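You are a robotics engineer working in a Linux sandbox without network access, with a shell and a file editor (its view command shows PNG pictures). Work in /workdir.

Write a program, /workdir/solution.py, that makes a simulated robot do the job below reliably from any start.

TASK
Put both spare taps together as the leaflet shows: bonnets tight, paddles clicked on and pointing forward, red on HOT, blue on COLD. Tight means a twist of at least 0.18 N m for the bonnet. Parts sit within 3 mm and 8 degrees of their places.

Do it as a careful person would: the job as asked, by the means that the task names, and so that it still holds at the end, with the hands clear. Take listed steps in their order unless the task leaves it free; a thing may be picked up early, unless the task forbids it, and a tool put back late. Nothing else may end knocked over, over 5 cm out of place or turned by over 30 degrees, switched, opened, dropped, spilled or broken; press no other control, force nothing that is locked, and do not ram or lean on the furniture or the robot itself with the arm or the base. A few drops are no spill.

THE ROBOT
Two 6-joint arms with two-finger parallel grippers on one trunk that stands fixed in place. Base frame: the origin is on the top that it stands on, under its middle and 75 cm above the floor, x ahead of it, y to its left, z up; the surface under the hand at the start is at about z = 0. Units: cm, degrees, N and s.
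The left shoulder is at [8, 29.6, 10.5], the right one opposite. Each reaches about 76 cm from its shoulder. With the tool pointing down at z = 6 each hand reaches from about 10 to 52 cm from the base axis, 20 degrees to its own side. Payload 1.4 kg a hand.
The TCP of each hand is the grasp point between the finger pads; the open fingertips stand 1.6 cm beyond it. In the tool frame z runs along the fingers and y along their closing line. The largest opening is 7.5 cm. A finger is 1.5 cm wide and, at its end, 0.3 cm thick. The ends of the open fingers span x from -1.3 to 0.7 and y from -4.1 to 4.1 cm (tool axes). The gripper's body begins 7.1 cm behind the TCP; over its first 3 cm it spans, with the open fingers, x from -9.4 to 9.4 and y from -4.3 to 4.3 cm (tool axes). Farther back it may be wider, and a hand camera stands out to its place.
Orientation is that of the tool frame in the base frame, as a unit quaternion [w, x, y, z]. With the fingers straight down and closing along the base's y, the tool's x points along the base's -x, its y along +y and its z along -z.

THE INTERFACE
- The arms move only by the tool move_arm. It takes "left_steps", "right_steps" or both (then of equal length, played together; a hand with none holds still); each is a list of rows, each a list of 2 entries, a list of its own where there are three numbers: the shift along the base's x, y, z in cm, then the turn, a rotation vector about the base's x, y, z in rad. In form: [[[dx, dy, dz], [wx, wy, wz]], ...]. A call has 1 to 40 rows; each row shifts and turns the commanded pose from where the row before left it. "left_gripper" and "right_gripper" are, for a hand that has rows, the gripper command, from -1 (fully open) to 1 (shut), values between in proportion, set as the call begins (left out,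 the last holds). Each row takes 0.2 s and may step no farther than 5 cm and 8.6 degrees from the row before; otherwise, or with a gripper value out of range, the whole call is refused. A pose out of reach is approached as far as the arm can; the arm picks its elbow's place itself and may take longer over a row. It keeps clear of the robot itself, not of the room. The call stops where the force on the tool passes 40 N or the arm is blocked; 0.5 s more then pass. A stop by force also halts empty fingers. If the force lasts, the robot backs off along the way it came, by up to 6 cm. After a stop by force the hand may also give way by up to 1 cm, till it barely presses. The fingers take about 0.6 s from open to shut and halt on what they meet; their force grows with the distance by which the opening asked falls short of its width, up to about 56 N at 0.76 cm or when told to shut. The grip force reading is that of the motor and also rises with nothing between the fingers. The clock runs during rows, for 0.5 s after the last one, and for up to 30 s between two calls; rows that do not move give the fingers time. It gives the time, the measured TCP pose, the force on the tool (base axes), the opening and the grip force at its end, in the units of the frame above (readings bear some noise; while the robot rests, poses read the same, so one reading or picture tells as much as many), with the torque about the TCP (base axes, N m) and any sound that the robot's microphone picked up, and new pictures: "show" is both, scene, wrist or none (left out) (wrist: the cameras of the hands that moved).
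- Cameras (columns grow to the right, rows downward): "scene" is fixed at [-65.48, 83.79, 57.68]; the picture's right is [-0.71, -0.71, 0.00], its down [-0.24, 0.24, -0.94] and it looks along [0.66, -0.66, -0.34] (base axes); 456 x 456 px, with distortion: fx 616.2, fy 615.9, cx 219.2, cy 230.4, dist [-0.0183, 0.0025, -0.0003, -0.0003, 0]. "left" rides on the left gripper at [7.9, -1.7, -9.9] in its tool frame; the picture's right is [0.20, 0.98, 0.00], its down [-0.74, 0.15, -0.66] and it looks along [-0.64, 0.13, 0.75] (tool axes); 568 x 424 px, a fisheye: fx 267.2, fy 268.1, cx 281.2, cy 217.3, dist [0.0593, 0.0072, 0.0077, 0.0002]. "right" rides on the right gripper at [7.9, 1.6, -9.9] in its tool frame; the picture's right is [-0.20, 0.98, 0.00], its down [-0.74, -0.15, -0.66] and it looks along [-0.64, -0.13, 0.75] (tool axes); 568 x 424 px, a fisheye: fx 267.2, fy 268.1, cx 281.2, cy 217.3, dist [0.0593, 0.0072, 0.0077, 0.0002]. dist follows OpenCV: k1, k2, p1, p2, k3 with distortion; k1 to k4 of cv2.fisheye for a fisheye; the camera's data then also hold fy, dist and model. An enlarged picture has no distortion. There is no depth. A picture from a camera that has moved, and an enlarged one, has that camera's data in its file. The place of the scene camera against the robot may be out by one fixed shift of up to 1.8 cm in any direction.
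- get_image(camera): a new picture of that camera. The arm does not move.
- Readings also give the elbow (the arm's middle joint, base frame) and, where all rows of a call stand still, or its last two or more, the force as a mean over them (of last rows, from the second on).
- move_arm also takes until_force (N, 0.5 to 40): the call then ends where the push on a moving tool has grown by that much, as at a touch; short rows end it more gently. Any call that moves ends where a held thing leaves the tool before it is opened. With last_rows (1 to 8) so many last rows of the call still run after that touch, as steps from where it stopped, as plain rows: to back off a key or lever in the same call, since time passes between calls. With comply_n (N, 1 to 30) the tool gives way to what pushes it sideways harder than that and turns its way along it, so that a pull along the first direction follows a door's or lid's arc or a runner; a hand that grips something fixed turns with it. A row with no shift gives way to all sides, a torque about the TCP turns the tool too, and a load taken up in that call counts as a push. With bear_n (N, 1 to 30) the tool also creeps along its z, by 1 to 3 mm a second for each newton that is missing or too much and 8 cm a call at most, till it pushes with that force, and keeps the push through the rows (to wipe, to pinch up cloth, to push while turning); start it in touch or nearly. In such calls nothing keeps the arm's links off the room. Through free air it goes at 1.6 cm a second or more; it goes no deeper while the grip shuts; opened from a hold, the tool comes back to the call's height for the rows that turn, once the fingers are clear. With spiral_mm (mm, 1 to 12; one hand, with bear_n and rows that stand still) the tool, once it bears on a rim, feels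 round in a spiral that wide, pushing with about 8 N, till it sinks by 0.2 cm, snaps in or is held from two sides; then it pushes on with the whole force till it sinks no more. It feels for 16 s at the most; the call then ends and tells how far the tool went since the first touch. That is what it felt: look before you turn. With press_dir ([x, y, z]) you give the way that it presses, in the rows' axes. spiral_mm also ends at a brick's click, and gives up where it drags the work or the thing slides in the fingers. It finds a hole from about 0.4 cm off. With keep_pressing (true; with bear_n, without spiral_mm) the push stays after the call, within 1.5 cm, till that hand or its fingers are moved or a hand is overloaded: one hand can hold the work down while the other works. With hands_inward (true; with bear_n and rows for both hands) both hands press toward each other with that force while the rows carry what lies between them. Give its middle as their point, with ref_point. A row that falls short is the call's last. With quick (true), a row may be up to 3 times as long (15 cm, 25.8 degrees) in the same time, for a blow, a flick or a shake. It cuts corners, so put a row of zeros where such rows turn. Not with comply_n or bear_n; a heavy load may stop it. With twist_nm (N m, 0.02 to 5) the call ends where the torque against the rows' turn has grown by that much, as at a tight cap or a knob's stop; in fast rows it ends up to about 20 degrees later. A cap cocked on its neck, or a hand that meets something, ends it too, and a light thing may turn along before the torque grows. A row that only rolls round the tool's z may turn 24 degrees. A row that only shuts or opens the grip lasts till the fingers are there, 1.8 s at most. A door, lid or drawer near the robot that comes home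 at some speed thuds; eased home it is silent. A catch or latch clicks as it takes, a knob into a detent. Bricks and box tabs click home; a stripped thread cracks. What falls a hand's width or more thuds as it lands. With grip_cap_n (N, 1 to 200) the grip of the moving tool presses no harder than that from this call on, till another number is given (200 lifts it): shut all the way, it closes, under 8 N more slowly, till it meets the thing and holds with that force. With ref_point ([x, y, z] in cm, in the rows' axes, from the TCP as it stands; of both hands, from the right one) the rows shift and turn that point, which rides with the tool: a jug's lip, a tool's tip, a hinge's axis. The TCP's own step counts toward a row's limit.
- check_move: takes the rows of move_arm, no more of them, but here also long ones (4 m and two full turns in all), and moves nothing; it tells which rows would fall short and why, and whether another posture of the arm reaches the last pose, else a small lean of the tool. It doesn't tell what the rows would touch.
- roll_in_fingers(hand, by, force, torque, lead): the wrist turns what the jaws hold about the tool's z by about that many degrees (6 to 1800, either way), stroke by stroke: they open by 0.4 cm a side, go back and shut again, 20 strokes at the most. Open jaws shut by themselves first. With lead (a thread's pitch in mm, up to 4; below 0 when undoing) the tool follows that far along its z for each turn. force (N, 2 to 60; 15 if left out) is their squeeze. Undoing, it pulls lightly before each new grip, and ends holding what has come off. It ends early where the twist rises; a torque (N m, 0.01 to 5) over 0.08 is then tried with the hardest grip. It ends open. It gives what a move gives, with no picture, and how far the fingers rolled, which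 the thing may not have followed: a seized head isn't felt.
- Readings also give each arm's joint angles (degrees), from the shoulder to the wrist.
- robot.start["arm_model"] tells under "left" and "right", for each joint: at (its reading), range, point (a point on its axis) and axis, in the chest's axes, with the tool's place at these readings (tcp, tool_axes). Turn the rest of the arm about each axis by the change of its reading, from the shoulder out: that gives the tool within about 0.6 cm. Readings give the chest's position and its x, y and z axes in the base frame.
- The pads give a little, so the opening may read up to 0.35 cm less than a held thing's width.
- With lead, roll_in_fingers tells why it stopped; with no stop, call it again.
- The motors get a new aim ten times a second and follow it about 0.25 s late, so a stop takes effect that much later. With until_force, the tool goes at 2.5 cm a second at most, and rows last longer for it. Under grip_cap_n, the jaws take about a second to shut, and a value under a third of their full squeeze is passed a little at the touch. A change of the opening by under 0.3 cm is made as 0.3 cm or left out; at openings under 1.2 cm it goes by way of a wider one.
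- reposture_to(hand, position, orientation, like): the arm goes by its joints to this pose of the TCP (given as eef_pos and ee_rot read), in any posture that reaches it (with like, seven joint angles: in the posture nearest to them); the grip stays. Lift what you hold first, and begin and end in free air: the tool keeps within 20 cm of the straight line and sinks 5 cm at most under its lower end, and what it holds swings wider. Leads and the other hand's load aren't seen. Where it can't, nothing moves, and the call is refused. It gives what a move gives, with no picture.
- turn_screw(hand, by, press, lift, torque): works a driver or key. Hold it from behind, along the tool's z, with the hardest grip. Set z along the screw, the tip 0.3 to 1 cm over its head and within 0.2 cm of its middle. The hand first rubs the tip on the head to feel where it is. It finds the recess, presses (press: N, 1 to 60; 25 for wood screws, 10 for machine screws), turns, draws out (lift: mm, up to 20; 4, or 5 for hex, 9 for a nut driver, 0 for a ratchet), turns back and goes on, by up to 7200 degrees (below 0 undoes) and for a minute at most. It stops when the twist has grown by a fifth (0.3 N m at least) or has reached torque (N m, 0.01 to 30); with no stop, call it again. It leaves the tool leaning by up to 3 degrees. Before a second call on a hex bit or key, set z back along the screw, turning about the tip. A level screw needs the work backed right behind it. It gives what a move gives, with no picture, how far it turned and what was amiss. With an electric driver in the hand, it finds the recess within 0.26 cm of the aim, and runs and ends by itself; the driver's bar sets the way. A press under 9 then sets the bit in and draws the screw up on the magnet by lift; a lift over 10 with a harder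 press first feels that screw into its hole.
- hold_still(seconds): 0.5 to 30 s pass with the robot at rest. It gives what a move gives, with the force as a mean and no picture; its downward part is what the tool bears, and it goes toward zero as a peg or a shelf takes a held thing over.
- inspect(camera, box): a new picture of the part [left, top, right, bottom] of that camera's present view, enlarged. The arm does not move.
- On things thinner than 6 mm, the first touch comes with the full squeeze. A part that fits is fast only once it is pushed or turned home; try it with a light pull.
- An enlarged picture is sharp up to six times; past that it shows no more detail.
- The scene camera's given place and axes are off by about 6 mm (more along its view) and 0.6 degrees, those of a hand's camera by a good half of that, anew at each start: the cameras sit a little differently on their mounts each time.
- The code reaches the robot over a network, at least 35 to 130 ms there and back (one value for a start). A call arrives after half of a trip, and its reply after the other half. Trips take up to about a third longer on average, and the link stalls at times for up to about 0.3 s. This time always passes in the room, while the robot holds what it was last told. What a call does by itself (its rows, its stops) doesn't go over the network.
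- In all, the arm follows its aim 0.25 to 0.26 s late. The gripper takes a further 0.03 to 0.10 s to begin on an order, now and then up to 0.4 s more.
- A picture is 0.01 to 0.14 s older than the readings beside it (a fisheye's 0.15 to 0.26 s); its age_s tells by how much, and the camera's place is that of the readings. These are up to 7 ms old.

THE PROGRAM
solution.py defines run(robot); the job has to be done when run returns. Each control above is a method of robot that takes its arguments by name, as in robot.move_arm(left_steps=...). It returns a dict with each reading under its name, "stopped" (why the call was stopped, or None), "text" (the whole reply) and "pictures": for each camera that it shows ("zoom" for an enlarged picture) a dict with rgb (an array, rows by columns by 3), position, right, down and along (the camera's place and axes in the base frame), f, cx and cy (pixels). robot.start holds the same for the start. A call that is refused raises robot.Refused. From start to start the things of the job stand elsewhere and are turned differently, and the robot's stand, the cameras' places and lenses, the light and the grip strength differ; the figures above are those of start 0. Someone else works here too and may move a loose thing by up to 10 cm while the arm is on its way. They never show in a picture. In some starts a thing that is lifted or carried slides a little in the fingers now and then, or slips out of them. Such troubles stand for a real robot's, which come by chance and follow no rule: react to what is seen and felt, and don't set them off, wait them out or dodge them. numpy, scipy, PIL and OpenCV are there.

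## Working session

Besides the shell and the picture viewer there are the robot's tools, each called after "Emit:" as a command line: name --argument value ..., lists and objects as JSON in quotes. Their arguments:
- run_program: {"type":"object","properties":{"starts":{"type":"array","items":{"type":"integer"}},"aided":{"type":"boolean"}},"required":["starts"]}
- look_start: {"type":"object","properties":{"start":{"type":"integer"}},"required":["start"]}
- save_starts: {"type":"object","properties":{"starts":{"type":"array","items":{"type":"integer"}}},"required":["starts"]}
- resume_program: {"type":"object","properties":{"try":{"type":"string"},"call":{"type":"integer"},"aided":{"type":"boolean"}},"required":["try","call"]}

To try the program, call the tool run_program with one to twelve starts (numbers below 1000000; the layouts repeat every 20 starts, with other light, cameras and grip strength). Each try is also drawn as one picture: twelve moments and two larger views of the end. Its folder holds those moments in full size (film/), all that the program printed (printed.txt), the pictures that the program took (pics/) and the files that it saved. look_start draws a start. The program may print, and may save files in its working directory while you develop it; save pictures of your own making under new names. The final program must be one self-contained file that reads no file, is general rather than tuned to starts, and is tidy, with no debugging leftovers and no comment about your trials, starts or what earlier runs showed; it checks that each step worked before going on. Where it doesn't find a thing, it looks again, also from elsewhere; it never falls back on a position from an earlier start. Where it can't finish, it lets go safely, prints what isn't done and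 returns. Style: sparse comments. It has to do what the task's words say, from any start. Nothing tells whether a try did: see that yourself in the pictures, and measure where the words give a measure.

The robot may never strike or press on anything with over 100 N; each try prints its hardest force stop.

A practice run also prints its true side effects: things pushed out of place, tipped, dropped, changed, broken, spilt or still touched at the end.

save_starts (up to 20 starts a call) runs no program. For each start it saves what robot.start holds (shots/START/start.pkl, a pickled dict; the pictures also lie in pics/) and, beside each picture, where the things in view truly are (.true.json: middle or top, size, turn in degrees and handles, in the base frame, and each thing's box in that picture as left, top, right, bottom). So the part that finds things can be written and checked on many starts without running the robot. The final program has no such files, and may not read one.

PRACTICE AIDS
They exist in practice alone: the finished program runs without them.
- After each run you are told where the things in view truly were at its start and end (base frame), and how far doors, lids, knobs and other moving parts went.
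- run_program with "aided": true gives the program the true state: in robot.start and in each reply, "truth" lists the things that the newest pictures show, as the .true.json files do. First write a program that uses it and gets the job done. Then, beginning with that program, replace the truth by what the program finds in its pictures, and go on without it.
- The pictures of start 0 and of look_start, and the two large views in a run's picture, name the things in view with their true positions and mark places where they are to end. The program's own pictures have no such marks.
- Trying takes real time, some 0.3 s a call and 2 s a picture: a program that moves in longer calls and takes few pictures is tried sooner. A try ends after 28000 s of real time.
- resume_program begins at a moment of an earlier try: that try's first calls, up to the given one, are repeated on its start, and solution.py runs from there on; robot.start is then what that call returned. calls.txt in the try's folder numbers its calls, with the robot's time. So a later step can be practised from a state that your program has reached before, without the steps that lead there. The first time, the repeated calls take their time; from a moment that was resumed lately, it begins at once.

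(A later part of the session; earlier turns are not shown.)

```bash
cd /workdir && wc -l src/*.py && cat src/a_geom.py src/d_arm.py
```

```text
  149 src/a_geom.py
  160 src/b_shapes.py
  219 src/c_vision.py
  360 src/d_arm.py
  185 src/e_scene.py
  217 src/f_find.py
  231 src/g_plan.py
  474 src/h_job.py
 1995 total
"""Puts the two spare taps together: cups, stems, springs, bonnets, paddles. Units: cm, N, rad."""
import collections
import functools
import itertools

import cv2
import numpy as np
from scipy.spatial import ConvexHull, cKDTree
from scipy.spatial.transform import Rotation

DEG = np.pi / 180
UP = np.array([0.0, 0.0, 1.0])
DOWN = np.diag([-1.0, 1.0, -1.0])
SIDE = {"left": 1, "right": -1}


class Trouble(Exception):
    """A step did not work; it may be tried again."""


# ---------------------------------------------------------------- geometry

def norm(v):
    return np.linalg.norm(v, axis=-1)


def unit(v):
    v = np.asarray(v, float)
    return v / np.maximum(norm(v), 1e-12)[..., None]


def wrap(a):
    return (a + np.pi) % (2 * np.pi) - np.pi


def turn(w):
    return cv2.Rodrigues(np.array(w, float))[0]


def rotvec(R):
    return Rotation.from_matrix(R).as_rotvec()


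def pose(R=None, p=(0, 0, 0)):
    T = np.eye(4)
    if R is not None:
        T[:3, :3] = R
    T[:3, 3] = p
    return T


def inv(T):
    return pose(T[:3, :3].T, -T[:3, :3].T @ T[:3, 3])


def apply(T, P):
    return np.asarray(P, float) @ T[:3, :3].T + T[:3, 3]


def shifted(T, d):
    return pose(T[:3, :3], T[:3, 3] + d)


def nudged(T, x):
    return T @ pose(turn(x[3:]), x[:3])


def gap(A, B):
    """The x for which nudged(A, x) is B."""
    D = inv(A) @ B
    return np.r_[D[:3, 3], rotvec(D[:3, :3])]


def carried(lever, doubt):
    """The covariance of a nudge to a pose, from the doubt in one to a frame that stands at lever within it."""
    R, p = lever[:3, :3], lever[:3, 3]
    carry = np.block([[R, np.cross(p, R.T).T], [np.zeros((3, 3)), R]])
    return carry @ np.diag(np.square(doubt)) @ carry.T


def about(frame, w):
    """The motion that turns by w in a frame's axes, about its origin."""
    return frame @ pose(turn(w)) @ inv(frame)


def between(start, goal):
    """Poses along the straight way to a goal."""
    d, w = goal[:3, 3] - start[:3, 3], rotvec(goal[:3, :3] @ start[:3, :3].T)
    n = int(max(norm(d) / 1.5, norm(w) / (6 * DEG))) + 1
    return [pose(turn(w * t) @ start[:3, :3], start[:3, 3] + d * t) for t in np.arange(1, n + 1) / n]


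def heading(v):
    return np.arctan2(v[1], v[0])


def angle(a, b):
    return np.arccos(np.clip(unit(a) @ unit(b), -1, 1))


def align(a, b):
    """The smallest rotation that takes direction a to b."""
    return turn(unit(np.cross(a, b)) * angle(a, b))


def hull(points):
    """A convex solid as rows of face planes."""
    return np.unique(np.round(ConvexHull(points).equations, 6), axis=0)


def box(x0, x1, y0, y1, z0, z1):
    return hull(list(itertools.product((x0, x1), (y0, y1), (z0, z1))))


def cylinder(r, z0, z1, x=0.0, y=0.0):
    a = np.arange(20) * np.pi / 10
    wall = np.c_[np.cos(a), np.sin(a), 0 * a, -r * 0.99 - x * np.cos(a) - y * np.sin(a)]
    return np.vstack([wall, [0, 0, 1, -z1], [0, 0, -1, z0]])


def placed(T, solids):
    back = inv(T)
    return [s @ back for s in solids]


def clearance(points, solids):
    return min(((points @ s[:, :3].T + s[:, 3]).max(1).min() for s in solids), default=99.0)


def crossings(points, eye, solids, grow):
    """For each solid, grown by a margin, which points have it between them and the eye."""
    planes, firsts = np.vstack(solids), np.cumsum([0] + [len(s) for s in solids[:-1]])
    a = planes[:, :3] @ points.T + planes[:, 3:] - grow
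    b = (planes[:, :3] @ eye + planes[:, 3] - grow)[:, None]
    t = a / np.where(np.abs(a - b) < 1e-9, 1e-9, a - b)
    enter, leave = np.where(b <= a, t, 0).clip(0), np.where(b > a, t, 1).clip(None, 1)
    if len(solids) == 1:
        return (enter.max(0) < leave.min(0))[None]
    return np.maximum.reduceat(enter, firsts) < np.minimum.reduceat(leave, firsts)


def hidden(points, eye, solids, grow):
    out = np.zeros(len(points), bool)
    if len(solids) > 3 and len(points):
        middle = points.mean(0)
        solids = itertools.compress(solids, crossings(middle[None], eye, solids, grow + norm(points - middle).max())[:, 0])
    for solid in solids:
        out |= crossings(points, eye, [solid], grow)[0]
    return out

# ---------------------------------------------------------------- arms

JOINTS = [0, 1, 3, 4, 5, 6]
UPPER, FORE, WRIST = 26.41, 25.22, (-4.4, 0, -16.63)
# An arm's unknowns: joint offsets, their slopes, sag at shoulder and elbow, the camera's mount,
# a shift in the base's axes, one in the tool's, and a nudge of the tool that holds only near one posture.
ARM_DOUBT = np.r_[np.full(6, 2.0 * DEG), np.full(6, 0.007), 0.1 * DEG, 0.3 * DEG,
                  0.4, 0.4, 0.6, np.full(3, 0.4 * DEG), np.full(3, 3.0), 0.2, 0.05, 0.05,
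                  np.full(3, 0.1), np.full(3, 0.3 * DEG)]
MOUNT, LOCAL = np.s_[14:20], np.s_[26:32]


def tool_turn(yaw, pitch=0.0):
    """Fingers down, their backs toward yaw; a positive pitch lowers the camera's side."""
    return turn(yaw * UP) @ turn([0, -pitch, 0]) @ DOWN


def yaw_of(T):
    return wrap(heading(T[:3, 1]) - np.pi / 2)


def pitch_of(T):
    fingers = T[:3, 2] @ tool_turn(yaw_of(T))
    return np.arctan2(-fingers[0], fingers[2])


class Arm:
    """One arm: its joint model, corrected by the unknowns x, and its moves in true coordinates."""

    def __init__(self, link, name):
        self.link, self.name, self.side = link, name, SIDE[name]
        model, chest = link.last["arm_model"][name], np.array(link.last["chest position"])
        self.at = np.array(model["at"])[JOINTS] * DEG
        self.range = np.array(model["range"])[JOINTS] * DEG
        self.points = np.array(model["point"])[JOINTS] + chest
        self.axes = unit(np.array(model["axis"])[JOINTS])
        self.tool = pose(turn(rotvec(np.array(model["tool_axes"]).T)), model["tcp"] + chest)
        self.base = self.points[0] * [1, 1, 0]
        along = unit([-0.6435, 0.1315 * self.side, 0.754])
        down = unit(np.cross(along, [0.2003 * self.side, 0.9797, 0]))
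        self.drawn_mount = pose(np.array([np.cross(down, along), down, along]).T, (7.9, -1.645 * self.side, -9.95))
        self.lens = link.last["pictures"][name]
        self.x = np.zeros(len(ARM_DOUBT))
        self.x[13] = 0.3 * DEG
        self.held = None  # a Thing, in the tool's axes
        self.shut = False

    def chain(self, q):
        T, axes, points = np.eye(4), [], []
        for a, p, d in zip(self.axes, self.points, q - self.at):
            axes.append(T[:3, :3] @ a)
            points.append(T[:3, :3] @ p + T[:3, 3])
            R = turn(a * d)
            T = T @ pose(R, p - R @ p)
        return T @ self.tool, np.array(axes), np.array(points)

    def true_joints(self, q, x):
        T, axes, points = self.chain(q)
        masses = np.array([1.2, 1.0, 0.5, 0.8])
        middles = np.array([points[1:3].mean(0), points[2:4].mean(0), points[4], apply(T, (0, 0, -10))])
        load = [masses[j - 1:] @ np.cross(middles[j - 1:] - points[j], -0.0981 * UP) @ axes[j] for j in (1, 2)]
        sag = np.r_[0, x[12] * (load[0] - 5), x[13] * (load[1] - 4.5), 0, 0, 0]
        return q + x[:6] + x[6:12] * (q - [0.5, 0.2, 1.6, 1.2, 1.57, 0.3]) + sag

    def true_pose(self, q, read, x=None):
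        x = self.x if x is None else x
        T = self.chain(self.true_joints(q, x))[0] @ inv(self.chain(q)[0]) @ read
        return nudged(shifted(T, x[20:23] + T[:3, :3] @ x[23:26]), x[LOCAL])

    def mount(self, x=None):
        return nudged(self.drawn_mount, (self.x if x is None else x)[MOUNT])

    def angles(self, T):
        """The joint angles of the drawn arm for a pose; beyond its reach, the elbow's is out of range."""
        wrist = apply(T, WRIST) - self.base
        swing = heading(wrist)
        R = turn(-swing * UP) @ T[:3, :3]
        pitch, aside = np.arctan2(-R[0, 2], -R[2, 2]), np.arcsin(np.clip(R[1, 2], -1, 1))
        roll = heading((turn([0, pitch, 0]) @ turn([aside, 0, 0])).T @ -R[:, 0])
        r = np.hypot(*wrist[:2]) + 7.4 * np.sin(pitch) - 2.0
        z = wrist[2] + 7.4 * np.cos(pitch) - self.points[1, 2]
        bend = (r * r + z * z - UPPER ** 2 - FORE ** 2) / (2 * UPPER * FORE)
        elbow = np.arccos(max(bend, -1)) if bend < 0.97 else -1.0
        shoulder = np.arctan2(r, z) - np.arctan2(FORE * np.sin(elbow), UPPER + FORE * np.cos(elbow))
        elbow += 13.74 * DEG
        return np.array([-self.side * swing, shoulder, elbow, pitch - shoulder - elbow + np.pi,
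                         np.pi / 2 + self.side * aside, self.side * roll])

    def within(self, q, margin):
        return bool(np.all((q > self.range[:, 0] + margin) & (q < self.range[:, 1] - margin)))

    def reaches(self, T, margin=2.5 * DEG):
        return self.within(self.angles(shifted(T, -self.x[20:23])) - self.x[:6], margin)

    def solve(self, T):
        """The joint readings at which the tool truly stands at T."""
        T = nudged(T, -self.x[LOCAL])
        wanted = self.angles(shifted(T, -self.x[20:23] - T[:3, :3] @ self.x[23:26]))
        q = wanted - self.x[:6]
        for _ in range(3):
            q = q + wanted - self.angles(self.chain(self.true_joints(q, self.x))[0])
        if not self.within(q, -DEG):
            raise Trouble(f"the {self.name} arm cannot reach {np.round(T[:3, 3], 1)}")
        return q

    def reading(self, key):
        return self.link.last[f"{self.name}_{key}"]

    @property
    def joints(self):
        return np.array(self.reading("joint angles"))[JOINTS] * DEG

    @property
    def read_pose(self):
        return pose(Rotation.from_quat(np.roll(self.reading("ee_rot"), -1)).as_matrix(), self.reading("eef_pos"))

    @property
    def pose(self):
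        return self.true_pose(self.joints, self.read_pose)

    @property
    def opening(self):
        return self.reading("opening")

    def command(self, T):
        """The pose to ask for so that the tool truly stands at T."""
        return self.chain(self.solve(T))[0]

    def steps(self, commands):
        pairs = zip([self.read_pose] + commands, commands)
        return [(b[:3, 3] - a[:3, 3], rotvec(b[:3, :3] @ a[:3, :3].T)) for a, b in pairs]

    def rows(self, path):
        rows = []
        for shift, spin in self.steps([self.command(T) for T in path]):
            n = int(max(norm(shift) / 4.5, norm(spin) / (8.3 * DEG))) + 1
            rows += [[(shift / n).tolist(), (spin / n).tolist()]] * n
        return rows

    def spares_itself(self, path):
        """Asks the robot whether a path, and the room round its end, is clear of its own body."""
        if min(self.polar(T)[1] for T in path) > 20:
            return True
        end = shifted(path[-1], -self.x[20:23])
        inward = unit((self.base - end[:3, 3]) * [1, 1, 0])
        around = [shifted(end, 0.7 * (inward + s * np.cross(UP, inward))) for s in (1, -1)]
        commands = [self.command(T) for T in path[::-1][::len(path) // 30 + 1][::-1]] + around
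        rows = [[shift.tolist(), spin.tolist()] for shift, spin in self.steps(commands)]
        return "body" not in self.link.call("check_move", **{f"{self.name}_steps": rows})["text"]

    def play(self, rows, opening=None, rest=0, **options):
        rows = rows + [[[0, 0, 0], [0, 0, 0]]] * rest
        if opening is not None:
            self.shut = opening == 0
            options[f"{self.name}_gripper"] = float(np.clip(1 - opening / 3.75, -1, 1))
        for i in range(0, len(rows), 40):
            reply = self.link.call("move_arm", **{f"{self.name}_steps": rows[i:i + 40]}, **options)
            if reply["stopped"]:
                break
        return reply

    def line(self, goal):
        return between(self.pose, goal)

    def polar(self, T):
        """A pose as swing, radius and height about the arm's base, yaw against the swing, and lean."""
        p = T[:3, 3] - self.base
        lean = rotvec(T[:3, :3] @ tool_turn(yaw_of(T)).T) @ turn(yaw_of(T) * UP)
        return np.r_[heading(p), np.hypot(*p[:2]), p[2], wrap(yaw_of(T) - heading(p)), lean]

    def unpolar(self, c):
        R = turn((c[0] + c[3]) * UP) @ turn(c[4:]) @ DOWN
        return pose(R, self.base + [c[1] * np.cos(c[0]), c[1] * np.sin(c[0]), c[2]])

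    def arc(self, start, goal):
        a, b = self.polar(start), self.polar(goal)
        d = b - a
        span = np.hypot(norm(d[1:3]), d[0] * max(a[1], b[1]))
        n = int(max(span / 2.2, (abs(d[0] + d[3]) + norm(d[4:])) / (5.2 * DEG))) + 1
        return [self.unpolar(a + d * t * t * (3 - 2 * t)) for t in np.arange(1, n + 1) / n]

    def move(self, path, rest=1, **options):
        reply = self.play(self.rows(path), rest=rest, **options)
        if reply["stopped"]:
            if "asked" not in reply["stopped"]:
                raise Trouble(reply["stopped"].split(";")[0])
        elif "bear_n" not in options and norm(self.pose[:3, 3] - path[-1][:3, 3]) > 2.0:
            raise Trouble(f"the {self.name} arm fell short")
        return reply

    def settle(self, goal, within=0.07):
        """Steps toward a pose till the fingertips rest there."""
        for _ in range(2):
            miss = gap(goal, self.pose)
            if norm(miss[:2]) < within and abs(miss[2]) < 2 * within and norm(miss[3:]) < 0.8 * DEG:
                break
            self.move(self.line(goal))

    def headroom(self, T, rise):
        """A pose raised by rise, or as far as the arm reaches."""
        return next((U for U in (shifted(T, d * UP) for d in np.arange(rise, 0, -0.3)) if self.reaches(U, DEG)), T)

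    def rise(self, by):
        self.move(self.line(self.headroom(self.pose, by)))

    def lower(self, path, force=4):
        """Follows a path downward till something lastingly resists. Gives the height left to go."""
        for attempt in range(3):
            z = self.pose[2, 3]
            reply = self.move([T for T in path[:-1] if T[2, 3] < z] + path[-1:], rest=0, until_force=force)
            left = self.pose[2, 3] - path[-1][2, 3]
            if not reply["stopped"] or left < 0.45 or (attempt and z - self.pose[2, 3] < 0.15):
                break
        return left

    def close(self, force):
        self.play([], opening=0, rest=8, grip_cap_n=force)

    def open(self, opening):
        self.play([], opening=opening, rest=4)
        self.held = None

    def grips(self, kind):
        return 0.62 * kind.width - 0.1 < self.opening < kind.width + 0.3

    def view(self, picture, T=None):
        T = self.pose if T is None else T
        return View(picture, T @ self.mount(), placed(T, hand_solids(self.opening)))

    @property
    def load(self):
        return placed(self.pose, self.held.solids) if self.held else []

    def look(self):
        return self.view(self.link.call("get_image", camera=self.name)["pictures"][self.name])

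    def enlarge(self, frame):
        return self.view(self.link.call("inspect", camera=self.name, box=frame)["pictures"]["zoom"])

    def zoom(self, point, radius):
        """An enlarged view of what lies within a radius of a point."""
        wide = self.view(self.lens)
        half = min(max(44.0, radius * wide.scale(point)), 110.0)
        u, v = np.clip(wide.project(point), half, wide.size - half)
        return self.enlarge([int(u - half), int(v - half), int(u + half), int(v + half)])

    def eye_load(self):
        return self.zoom(apply(self.pose, self.held.middle), self.held.kind.radius + 0.9)


class Link:
    """The robot with its latest readings."""

    def __init__(self, robot):
        self.robot, self.last = robot, dict(robot.start)
        self.snapped = False  # whether a paddle has been heard to snap on and not to pop off again

    def call(self, name, **arguments):
        try:
            reply = getattr(self.robot, name)(**arguments)
        except self.robot.Refused as refusal:
            raise Trouble(f"{name} was refused: {refusal}") from None
        if name != "check_move":
            self.last.update(reply)
        heard = str(reply.get("heard"))
        if "snap" in heard or "pop" in heard:
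            self.snapped = "pop" not in heard
        return reply


class Calibration:
    """A Kalman filter over both arms' unknowns and the board's place (x, y, yaw)."""

    def __init__(self, arms):
        self.arms = arms
        self.place = np.zeros(3)
        self.P = np.diag(np.r_[ARM_DOUBT, ARM_DOUBT, 3.0, 3.0, 0.2] ** 2)
        for arm in arms:
            self.trust_fingertips(arm)

    @property
    def board(self):
        return pose(turn(self.place[2] * UP), (*self.place[:2], 0))

    def fix_board(self):
        """From now on the board stays where it is reckoned to be, and the arms' unknowns take up the rest."""
        self.P = self.P - self.P[:, -3:] @ np.linalg.solve(self.P[-3:, -3:], self.P[-3:])

    def forget_nudge(self, arm):
        local = self.span(arm)[LOCAL]
        arm.x[LOCAL] = self.P[local] = self.P[:, local] = 0
        self.P[local, local] = ARM_DOUBT[LOCAL] ** 2

    def span(self, arm):
        n = len(ARM_DOUBT)
        return np.r_[np.arange(n) + n * self.arms.index(arm), np.arange(3) + 2 * n]

    def linearize(self, arm, model):
        x = np.r_[arm.x, self.place]
        T = model(x)
        H = np.zeros((6, len(self.P)))
        H[:, self.span(arm)] = np.array([gap(T, model(x + d * 1e-5)) for d in np.eye(len(x))]).T / 1e-5
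        return T, H

    def update(self, H, miss, info, slack=(0,) * 6):
        info = np.linalg.solve(np.eye(6) + info * np.square(slack), info)
        gain = self.P @ H.T @ np.linalg.solve(np.eye(6) + info @ H @ self.P @ H.T, info)
        step = gain @ miss
        self.P = self.P - gain @ H @ self.P
        self.P = (self.P + self.P.T) / 2
        for arm in self.arms:
            arm.x = arm.x + step[self.span(arm)[:-3]]
        self.place = self.place + step[-3:]

    def trust_fingertips(self, arm):
        """In the middle of an arm's reach its fingertips lie near where they are read."""
        q = arm.solve(arm.unpolar(np.r_[-arm.side * 15 * DEG, 25, 5, 0, 0, 0, 0]))
        read = arm.chain(q)[0]
        T, H = self.linearize(arm, lambda x: arm.true_pose(q, read, x[:-3]))
        self.update(H, gap(T, read), np.diag([8.0, 8.0, 8.0, 0, 0, 0]))

    def see_fingers(self, arm, views):
        """Finds the camera's mount from the outline of the open fingers."""
        _, H = self.linearize(arm, lambda x: inv(arm.mount(x[:-3])))
        shape, T = finger_outline(arm.opening), np.eye(4)
        for view in views:
            view.T, view.blocks = arm.mount(), []
        wide, *close = views
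        tries = [shifted(T, d * unit(-wide.eye)) for d in (-0.8, -0.4, 0, 0.4, 0.8)]
        (shift, _), T = max(((wide.slide(shape, t, 24), t) for t in tries), key=lambda pair: pair[0][1])
        aim = wide.ray(wide.project(T[:3, 3]) + shift)
        T = pose(p=wide.eye + aim * norm(T[:3, 3] - wide.eye))
        spread = ARM_DOUBT[MOUNT] * [2, 2, 2, 1, 1, 1]
        T, info = fit([wide], shape, T, spread, (8, 5, 3, 2), prior=np.eye(4))
        if close:
            T, info = fit(close, shape, T, spread, (12, 8, 5, 4), prior=np.eye(4))
        support = min(view.support(shape, T, sigma=1.5) for view in close or [wide])
        if support > 0.4:
            self.update(H, gap(np.eye(4), T), info, np.r_[np.full(3, 0.01), np.full(3, 0.3 * DEG)])
        return support

    def see_board(self, arm, view, shape, blocks=(), guess=None):
        """Fits the board's landmarks in a wide view and learns from them. Tells whether they fitted."""
        q, read = arm.joints, arm.read_pose

        def model(x):
            board = pose(turn(x[-1] * UP), (x[-3], x[-2], 0))
            return inv(arm.true_pose(q, read, x[:-3]) @ arm.mount(x[:-3])) @ board

        expected, H = self.linearize(arm, model)
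        expected = view.T @ expected
        start = expected if guess is None else guess
        T, info = fit([view], shape, start, 4 * H @ self.P @ H.T, (12, 10, 8, 6, 4, 3, 2, 2), blocks, expected)
        agreement = view.agreement(shape, T, blocks)
        if len(agreement) < 25 or agreement.mean() < 0.55:
            return False
        self.update(H, gap(expected, T), info)
        view.T = arm.pose @ arm.mount()
        return True
```

```bash
cd /workdir && cat src/e_scene.py src/g_plan.py
```

```text
# ---------------------------------------------------------------- the scene

def skin(walls):
    """Points all over round walls."""
    return np.vstack([ring(r, z, 0.3)[:, :3] for r, z0, z1 in walls for z in np.linspace(z0, z1, int((z1 - z0) / 0.6) + 2)])


class Kind:
    """A sort of thing. leans are those of its axis in the ways that it can rest; it rights itself from topple.

    The fingers hold it, width apart and with force, at the first of grips when it stands and at the second when it lies.
    Going onto a tap, its foot passes the heights entry, aim (for the last look), release, and seat (where it ends).
    """

    def __init__(self, name, shape, tint, leans=(0,), topple=18, width=0.0, force=0, grips=(0, 0), heights=(0,) * 4):
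        self.name, self.shape, self.tint = name, shape, tint
        self.leans, self.topple = np.array(leans) * DEG, topple * DEG
        self.width, self.force, self.grips = width, force, grips
        self.entry, self.aim, self.release, self.seat = heights
        self.round, self.firm = shape is not PADDLE, shape not in (CUP, SPRING)
        edges = shape.fixed[:, :3]
        self.height = edges[:, 2].max()
        self.middle = (edges.min(0) + edges.max(0)) / 2
        self.radius = norm(edges - self.middle).max()
        self.skin = np.vstack([skin(shape.walls), edges[::3], (0, 0, 0)])
        self.least = 0.26 if shape.wiry else 0.55
        self.gape = max(2.2, width + 1.1)

    def resting(self, R, point):
        """Its pose, turned by R, with its middle over a point and its lowest spot at that point's height."""
        return pose(R, point - np.r_[(R @ self.middle)[:2], (self.skin @ R[2]).min()])

    def postures(self, leans, step=15 * DEG):
        for lean in leans:
            standing = self.round and abs(np.sin(lean)) < 0.1
            span = np.pi if self.name == "spring" else 2 * np.pi
            for yaw in [0.0] if standing else np.arange(0, span - 0.01, step):
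                yield turn(yaw * UP) @ turn([0, lean, 0])


KINDS = {kind.name: kind for kind in (
    Kind("seal cup", CUP, "orange", (0, 90, 180), 18, 1.9, 8, (1.6, 1.15), (RIM, 7.5, 6.3, 4.7)),
    Kind("valve stem", STEM, "plain", (0, 100.6), 6, 0.6, 15, (3.15, 3.0), (RIM, 7.4, 5.55, 5.55)),
    Kind("spring", SPRING, "plain", (0, 90), 18, 1.2, 8, (1.0, 1.0), (9.95, 10.3, 7.15, 6.87)),
    Kind("bonnet", BONNET, "plain", (0, 90, 180), 18, 3.35, 25, (1.35, 1.4), (9.95, 8.4, 6.8, 6.02)),
    Kind("red paddle", PADDLE, "red", (0, 164.4), 18, 1.8, 50, (0.72, 0.8), (9.95, 10.3, 8.8, 8.7)),
    Kind("blue paddle", PADDLE, "blue", (0, 164.4), 18, 1.8, 50, (0.72, 0.8), (9.95, 10.3, 8.8, 8.7)))}
STUDS = [(kind, pose(p=(-7.47, s * y, BOARD_TOP))) for s in (1, -1)
         for kind, y in ((Kind("socket", SOCKET, "green"), 19.45), (Kind("peg", PEG, "green"), 24.95))]


class Thing:
    """score is how well its edges met a picture's on average; evidence also counts how many did, trust all sightings."""

    def __init__(self, kind, T, score=1.0, evidence=0.0):
        self.kind, self.T, self.score, self.evidence = kind, T, score, evidence
        self.trust, self.misses = evidence, 0

    @property
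    def middle(self):
        return apply(self.T, self.kind.middle)

    @property
    def solids(self):
        return placed(self.T, self.kind.shape.solids)

    def same(self, other):
        return self.kind is other.kind and norm(self.middle - other.middle) < 0.8 + self.kind.radius / 2


def strongest(things):
    return max(filter(None, things), key=lambda thing: thing.evidence, default=None)


HOLDER_SKIN = np.vstack(
    [rectangle(-5, 5, -10, 10, z, 0.5, ANY)[:, :3] for z in (1.0, PLATE_TOP)]
    + [rectangle(2.9, 3.8, -8.5, 8.5, z, 0.5, ANY)[:, :3] for z in np.linspace(2.5, 5.85, 5)]
    + [at + np.vstack([skin([(1.35, 4.2, RIM), (1.65, 5.75, 6.05), (0.55, 2.6, 4.2)]),
                       rectangle(1.3, 3, -0.7, 0.7, 5.6, 0.4, ANY)[:, :3]]) for at in TAPS.values()])
BOARD_SKIN = rectangle(-12.5, 12.5, -28.95, 28.95, BOARD_TOP, 0.35, ANY)[:, :3]
CAMERA = np.array([(7.9 - 0.65 * a + 0.76 * b, y, -9.95 + 0.76 * a + 0.65 * b)
                   for a in (1.0, -2.6) for b in (1.4, -1.4) for y in (3.3, -3.3)])
STALK = np.array(list(itertools.product((-7.5, 0), (-2.9, 2.9), (-10, -15))))
PALM_CORNERS = np.array(list(itertools.product((-9.4, 1.1), (-4.5, 4.5), (-10, -4.85))))
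BODY = [PALM, hull(CAMERA), hull(np.vstack([STALK, CAMERA[4:]]))]
# Behind the board and beside it stand things that the arms must keep off (board's axes).
FAR_LIMIT, SIDE_LIMIT = 14.7, -62.0


@functools.cache
def finger_sweep(narrow, wide):
    return [hull(np.vstack([(np.array(p) + [0, o / 2, 0]) * [1, s, 1] for o in (narrow, wide)]))
            for p in FINGER_PARTS for s in (1, -1)]


class Scene:
    """What is known to stand on the table."""

    def __init__(self, calibration):
        self.calibration = calibration
        self.holder_on_board = np.eye(4)
        self.things = []
        self.ghosts = []  # sightings that a closer look did not bear out
        self.fitted = {name: [] for name in TAPS}

    @property
    def board(self):
        return self.calibration.board

    @property
    def holder(self):
        return self.board @ self.holder_on_board

    def tap(self, name):
        return self.holder @ pose(p=TAPS[name])

    def on_robot(self, points):
        """Which points of the table lie under the trunk or the arms' feet."""
        x, y = points[..., 0], np.abs(points[..., 1])
        return (x < 6.5) | ((x < 10.8) & (np.abs(y - 30) < 11))

    def seat(self, kind, name, height=None):
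        return self.tap(name) @ pose(turn(np.pi * UP), (0, 0, kind.seat if height is None else height))

    def built(self):
        return [Thing(kind, self.seat(kind, name)) for name in TAPS for kind in self.fitted[name]]

    def enter(self, thing, close):
        """Adds a sighting. It replaces what was thought to be there if it is from close by or clearer."""
        if thing.score < thing.kind.least + 0.15 and any(map(thing.same, self.ghosts)):
            return
        twins = [t for t in self.things if thing.same(t) or norm(t.middle - thing.middle) < 1.0]
        best = thing if close else strongest([thing, *twins])
        same = [t for t in (thing, *twins) if t.kind is best.kind]
        best.trust, best.misses = sum(t.trust for t in same), max(t.misses for t in same)
        self.things = [t for t in self.things if t not in twins] + [best]

    def likeliest(self, kind, count):
        things = [t for t in self.things if t.kind is kind and t.misses < 3]
        return sorted(things, key=lambda t: -t.trust / (1 + t.misses))[:count]

    def studs(self):
        return [Thing(kind, self.board @ T) for kind, T in STUDS]

    def landmarks(self):
        return Landmarks([TAG, moved(self.holder_on_board, LABELS)], solids=placed(self.holder_on_board, HOLDER_SOLIDS[1:]))

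    def blocks(self):
        """The holder and what is fitted to it, as solids."""
        return placed(self.holder, HOLDER_SOLIDS) + [s for thing in self.built() for s in thing.solids]

    def mouth(self, name, tap):
        """A tap's open body and what is fitted to it, as solids."""
        parts = [placed(shifted(tap, kind.seat * UP), kind.shape.solids) for kind in self.fitted[name]]
        return sum(parts, placed(tap, TAP_WALL))

    def obstacles(self, skip=None):
        things = [t for t in self.things + self.built() + self.studs() if t is not skip]
        fixed = [apply(self.holder, HOLDER_SKIN), apply(self.board, BOARD_SKIN)]
        return np.vstack(fixed + [apply(t.T, t.kind.skin) for t in things])

    def floor(self, points, grow=0.0):
        on_board = np.all(np.abs(apply(inv(self.board), points)[..., :2]) < np.add((12.5, 28.95), grow), -1)
        on_holder = np.all(np.abs(apply(inv(self.holder), points)[..., :2]) < np.add((5, 10), grow), -1)
        return np.where(on_holder, PLATE_TOP, BOARD_TOP * on_board)

    def grounded(self, point):
        return np.r_[point[:2], self.floor(point)]

    def room(self, arm, T, points, fingers, load=()):
        """The least clearance of a hand at T, and of its load, from the points, the floor and the limits."""
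        wrist = apply(T, WRIST)
        across = unit(np.cross(UP, wrist - arm.base))
        motor = wrist + 9.3 * unit(np.cross(T[:3, 2], across))
        corners = np.vstack([apply(T, np.vstack([PALM_CORNERS, CAMERA])),
                             [motor + 3 * d for d in (across, -across, T[:3, 2], -T[:3, 2])]])
        local = apply(inv(self.board), corners)
        bounds = min(FAR_LIMIT - local[:, 0].max(), local[:, 1].min() - SIDE_LIMIT,
                     (corners[:, 2] - self.floor(corners, 0.5)).min() - 0.3)
        near = apply(inv(T), points)
        near = near[(np.abs(near[:, 1]) < 7) & (np.abs(near[:, 0]) < 13) & (near[:, 2] < 8)]
        if not len(near):
            return min(bounds, 2.0)
        return min(bounds, 2.0, clearance(near, [*fingers, *load]), clearance(near, BODY) - 0.4)

# ---------------------------------------------------------------- planning

HOVER = 4.5
RELAY = 1.0
PITCHES = np.array([0, 15, -15, 30, -31, 46]) * DEG
FINGERTIP = np.array([(0.68, 0, 1.55), (-0.58, 0, 1.55)])
# A pose G of an arm with a part held in it: to pick that up, to fit it on a tap, or to put it down.
Step = collections.namedtuple("Step", "cost arm G held tap source", defaults=(None, None))


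class Router:
    """Finds clear paths."""

    def __init__(self, scene):
        self.scene = scene

    def route(self, arm, goal, opening):
        """A clear path to a pose, as low as the things on the way allow."""
        start, points, fingers = arm.pose, self.scene.obstacles(), finger_sweep(0.0, round(opening, 1))
        load, hang = [], 1.7
        if arm.held:
            load, hang = arm.held.solids, max(hang, apply(arm.held.T, arm.held.kind.skin)[:, 2].max())
        ends = [self.scene.room(arm, T, points, fingers, load) for T in (start, goal)]
        for margin, tuck, level in itertools.product((1.0, 0.3), (0, 6, -5, 12), (6.3, 9, 12.3)):
            path = self.lifted(arm, start, goal, level + hang, tuck)
            needed = [min(margin, *(end - 0.1 + 0.15 * margin * norm(T[:2, 3] - E[:2, 3]) for end, E in zip(ends, (start, goal))))
                      for T in path]
            if path and all(self.scene.room(arm, T, points, fingers, load) >= n for T, n in zip(path, needed)):
                if arm.spares_itself(path):
                    return path
        raise Trouble(f"the {arm.name} arm finds no clear way")

    def lifted(self, arm, start, goal, z, tuck):
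        """The arc between two poses, raised toward a height as far as the arm reaches, and tucked in halfway."""
        arc, path = [start] + arm.arc(start, goal), []
        if norm(goal[:2, 3] - start[:2, 3]) < 2.5 and not tuck:
            z = 0.0
        for i, T in enumerate(arc):
            bulge = np.sin(np.pi * i / (len(arc) - 1)) ** 2
            T = arm.unpolar(arm.polar(T) - bulge * np.r_[0, tuck, 0, 0, 0, 8 * DEG * (tuck > 0), 0])
            rises = np.r_[np.arange(z - T[2, 3], 0, -0.8), 0, -0.4, -1, -2]
            T = next((U for U in (shifted(T, d * UP) for d in rises) if arm.reaches(U, DEG)), None)
            if T is None:
                return []
            path.append(T)
        return between(start, path[0]) + path[1:] + between(path[-1], goal)

    def lookout(self, arm, point, roll=0.0):
        """A pose from which the hand's camera sees a point clear of the fingers."""
        yaw, points = heading(point - arm.base) + roll, self.scene.obstacles()
        for pitch, z in itertools.product(np.array([0, 12, 24, 36]) * DEG, (16, 14)):
            R = tool_turn(yaw, pitch)
            lens = R @ arm.drawn_mount[:3, 3]
            reach = (z + lens[2]) * np.tan(pitch + 20 * DEG)
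            c = arm.polar(pose(R, np.r_[point[:2] - reach * np.array([np.cos(yaw), np.sin(yaw)]) - lens[:2], z]))
            T = arm.unpolar(np.r_[c[0], max(c[1], 20.5), c[2:]])
            if c[1] < 31 and arm.reaches(T) and self.scene.room(arm, T, points, finger_sweep(0.0, 7.5)) > 1:
                return T
        return None


def holds(thing, yaws):
    """The ways to hold a resting part: tool poses, each with the part in the tool's axes and a cost."""
    kind, T = thing.kind, thing.T
    lean = angle(T[:3, 2], UP)
    standing = np.sin(lean) < 0.5
    if not kind.round:
        level = T[:3, :3] @ turn([0, 0 if lean < 1 else -kind.leans[1], 0])
        frames = [(T, level @ turn(np.pi * UP), 0.0), (T, level, 1.5)]
    elif standing:
        frames = [(pose(turn(yaw * UP) @ turn([0, np.pi * (lean > 1), 0]), T[:3, 3]), turn(yaw * UP), 0.0) for yaw in yaws]
    else:
        ends = [(T[:3, 2], T[:3, 3])] + [(-T[:3, 2], apply(T, kind.height * UP))] * kind.shape.wiry
        frames = []
        for (axis, foot), s in itertools.product(ends, (1, -1)):
            level = turn(heading(s * axis) * UP)
            frames.append((pose(level @ turn([0, s * angle(axis, UP), 0]), foot), level, 0.0))
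    for (T, level, cost), pitch in itertools.product(frames, PITCHES):
        R = level @ tool_turn(0, pitch)
        anchor = (0.5 * np.sin(pitch) * standing - 0.25 * (cost > 0), 0, 1.15)
        G = pose(R, apply(T, kind.grips[int(lean > 0.8)] * UP) - R @ anchor)
        yield G, Thing(kind, inv(G) @ T), cost + abs(pitch) / (20 * DEG)


def simplest(steps):
    """The best of the Steps that steps(relays) gives, with no more relays than it takes to get an easy one."""
    found = []
    for relays in range(4):
        found += filter(None, steps(relays))
        if found and (relays or min(step.cost for step in found) < 5):
            return min(found, key=lambda step: step.cost)
    raise Trouble("no way found to get the part onto a tap")


class Plan:
    """Finds how a part gets onto one of some taps, by way of as few places to put it down as possible."""

    def __init__(self, scene, arms, kind, taps, source=None, setbacks=0):
        self.scene, self.arms, self.kind, self.taps = scene, arms, kind, taps
        self.least = 0.0 if setbacks < 4 else -0.15
        self.whim, self.dice = min(0.6 * setbacks, 2.0), np.random.default_rng(setbacks)
        self.points = scene.obstacles(skip=source)
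        self.blocks = scene.blocks()
        self.fingers = finger_sweep(kind.width, kind.gape)
        self.known = {}

    def remembered(self, find, arm, thing, relays):
        key = (find.__name__, arm, relays, *np.round(thing.T[:3].ravel() * 12))
            self.known[key] = find(arm, thing, relays)

    def strain(self, arm, G):
        """How far a pose lies from the arm's comfort; infinite out of reach. After setbacks, chance varies the choice."""
        p = G[:3, 3] - arm.base
        radius, roll = np.hypot(*p[:2]), abs(wrap(yaw_of(G) - heading(p)))
        if radius > 56 or not arm.reaches(G):
            return np.inf
        stretch = max(radius - 32, 20 - radius, 0) / 8
        return 0.5 * roll + 3 * max(roll - 100 * DEG, 0) + stretch + self.whim * self.dice.random()

    def tip_height(self, G):
        tips = apply(G, np.vstack([FINGERTIP + [0, y * self.kind.gape / 2, 0] for y in (1, -1)]))
        return (tips[:, 2] - self.scene.floor(tips)).min()

    def squeeze(self, arm, G, rise):
        """How tight the straight way down to a pose is; infinite where it is barred or out of reach."""
        room = self.tip_height(G) + 0.6
        if room < 0.66 or not arm.reaches(shifted(G, rise * UP)):
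            return np.inf
        for up in (0, rise / 2, rise):
            room = min(room, self.scene.room(arm, shifted(G, up * UP), self.points, self.fingers))
            if room < self.least:
                return np.inf
        return 5 * max(0.65 - room, 0)

    def cheapest(self, options, price, more=0.05):
        """The best Step that price makes of the options. Each begins with its cost so far; more is sure to be added."""
        best = None
        for cost, *option in sorted(options, key=lambda option: option[0]):
            if cost >= (best.cost - more if best else np.inf):
                break
            step = price(cost, *option)
            if step and step.cost < (best.cost if best else np.inf):
                if self.spared(step):
                    best = step
        return best

    def spared(self, step):
        return step.arm.spares_itself([shifted(step.G, HOVER * UP), step.G][step.tap is not None:])

    def pickup(self, arm, thing, relays):
        """The best grasp of a resting part, with one arm or (None) either."""
        def price(cost, arm, G, held):
            own = clearance(apply(held.T, self.kind.skin), finger_sweep(self.kind.width + 0.05, self.kind.gape))
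            if own < -0.04 or not (relays or self.remembered(self.onward, arm, held, 0)):
                return None
            lift = np.clip(0.15 - self.tip_height(G), 0, 0.55)
            G, held = shifted(G, lift * UP), Thing(self.kind, inv(shifted(G, lift * UP)) @ G @ held.T)
            cost += self.squeeze(arm, G, HOVER)
            onward = cost < np.inf and self.remembered(self.onward, arm, held, relays)
            if not onward:
                return None
            eyes = [apply(G, arm.drawn_mount[:3, 3]) + up * UP for up in (0, HOVER)]
            unseen = sum(hidden(thing.middle[None], eye, self.blocks, 0.6)[0] for eye in eyes)
            return Step(cost + onward.cost + 3 * unseen, arm, G, held, source=thing)

        options = []
        for hand in [arm] if arm else self.arms:
            yaws = heading(thing.middle - hand.base) + np.arange(-120, 121, 15) * DEG
            options += [(cost + self.strain(hand, G), hand, G, held) for G, held, cost in holds(thing, yaws)]
        return self.cheapest(options, price, 0.3 + (RELAY + 2) * relays)

    def onward(self, arm, held, relays):
        return self.putdown(arm, held, relays) if relays else self.fitting(arm, held)

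    def fitting(self, arm, held):
        """The best pose that holds a part over a tap, at the height where it is let go."""
        def price(cost, G, name):
            rise = self.kind.entry + 0.7 - self.kind.release
            cost += self.squeeze(arm, shifted(G, 0.3 * UP), rise - 0.3)
            return Step(cost, arm, G, held, name)

        options = []
        for name in self.taps:
            seat = self.scene.seat(self.kind, name, self.kind.release)
            yaws = heading(seat[:3, 3] - arm.base) + np.pi + np.arange(-90, 91, 15) * DEG if self.kind.round else [0]
            for G in (seat @ pose(turn(yaw * UP)) @ inv(held.T) for yaw in yaws):
                if G[2, 2] < -np.cos(22 * DEG):
                    options.append((1.6 * self.strain(arm, G), G, name))
        return self.cheapest(options, price)

    def spots(self):
        """Free places on the board, the roomiest first."""
        x, y = np.meshgrid(np.arange(-10, 9, 1.0), np.arange(-26, 26.1, 1.0))
        keep = ((x > -9) | (np.abs(y) > 7)) & (np.maximum(np.abs(x) + 2, np.abs(y) - 3) > 7)
        spots = apply(self.scene.board, np.c_[x[keep], y[keep], np.full(keep.sum(), BOARD_TOP)])
        room = cKDTree(self.points[self.points[:, 2] > 0.6, :2]).query(spots[:, :2])[0] - self.kind.radius
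        chosen = []
        for i in np.argsort(-room):
            if room[i] > 1.0 and min(norm(spots[i] - arm.base) for arm in self.arms) > 22 and all(norm(spots[i] - spot) > 3.9 for spot, _ in chosen):
                chosen.append((spots[i], 0.3 * max(3.5 - room[i], 0)))
        return chosen

    def rests(self, arm, held):
        """The ways to put a held part down: a cost, the tool's pose, and the part as it will rest."""
        kind = self.kind
        for lean in {*kind.leans, *(-kind.leans * kind.round)}:
            posture = turn([0, lean, 0])
            R = posture @ held.T[:3, :3].T
            pitch = pitch_of(pose(R))
            short = np.clip(pitch, PITCHES.min(), PITCHES.max() + 3 * DEG) - pitch
            if abs(short) > kind.topple:
                continue
            for (spot, cost), yaw in itertools.product(self.spots, np.arange(0, 360, 30) * DEG):
                spin = turn(yaw * UP)
                G = kind.resting(spin @ R @ turn([0, -short, 0]) @ held.T[:3, :3], spot) @ inv(held.T)
                plain = kind.round and abs(np.sin(lean)) < 0.1
                rest = Thing(kind, kind.resting(posture if plain else spin @ posture, spot))
                reach = min(norm(spot - self.scene.tap(name)[:3, 3]) for name in self.taps)
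                yield cost + self.strain(arm, G) + reach / 25 + abs(short) / kind.topple + (abs(lean) > 0.1), G, rest

    def putdown(self, arm, held, relays):
        """A good place to put a held part down, from which it gets on with one relay less (any place, at -1)."""
        def price(cost, G, rest):
            onward = relays < 0 or self.remembered(self.pickup, None, rest, relays - 1)
            return onward and Step(cost + RELAY + getattr(onward, "cost", 0) + self.squeeze(arm, G, HOVER), arm, G, held)

        return self.cheapest(self.rests(arm, held), price, RELAY + 1.0)
```

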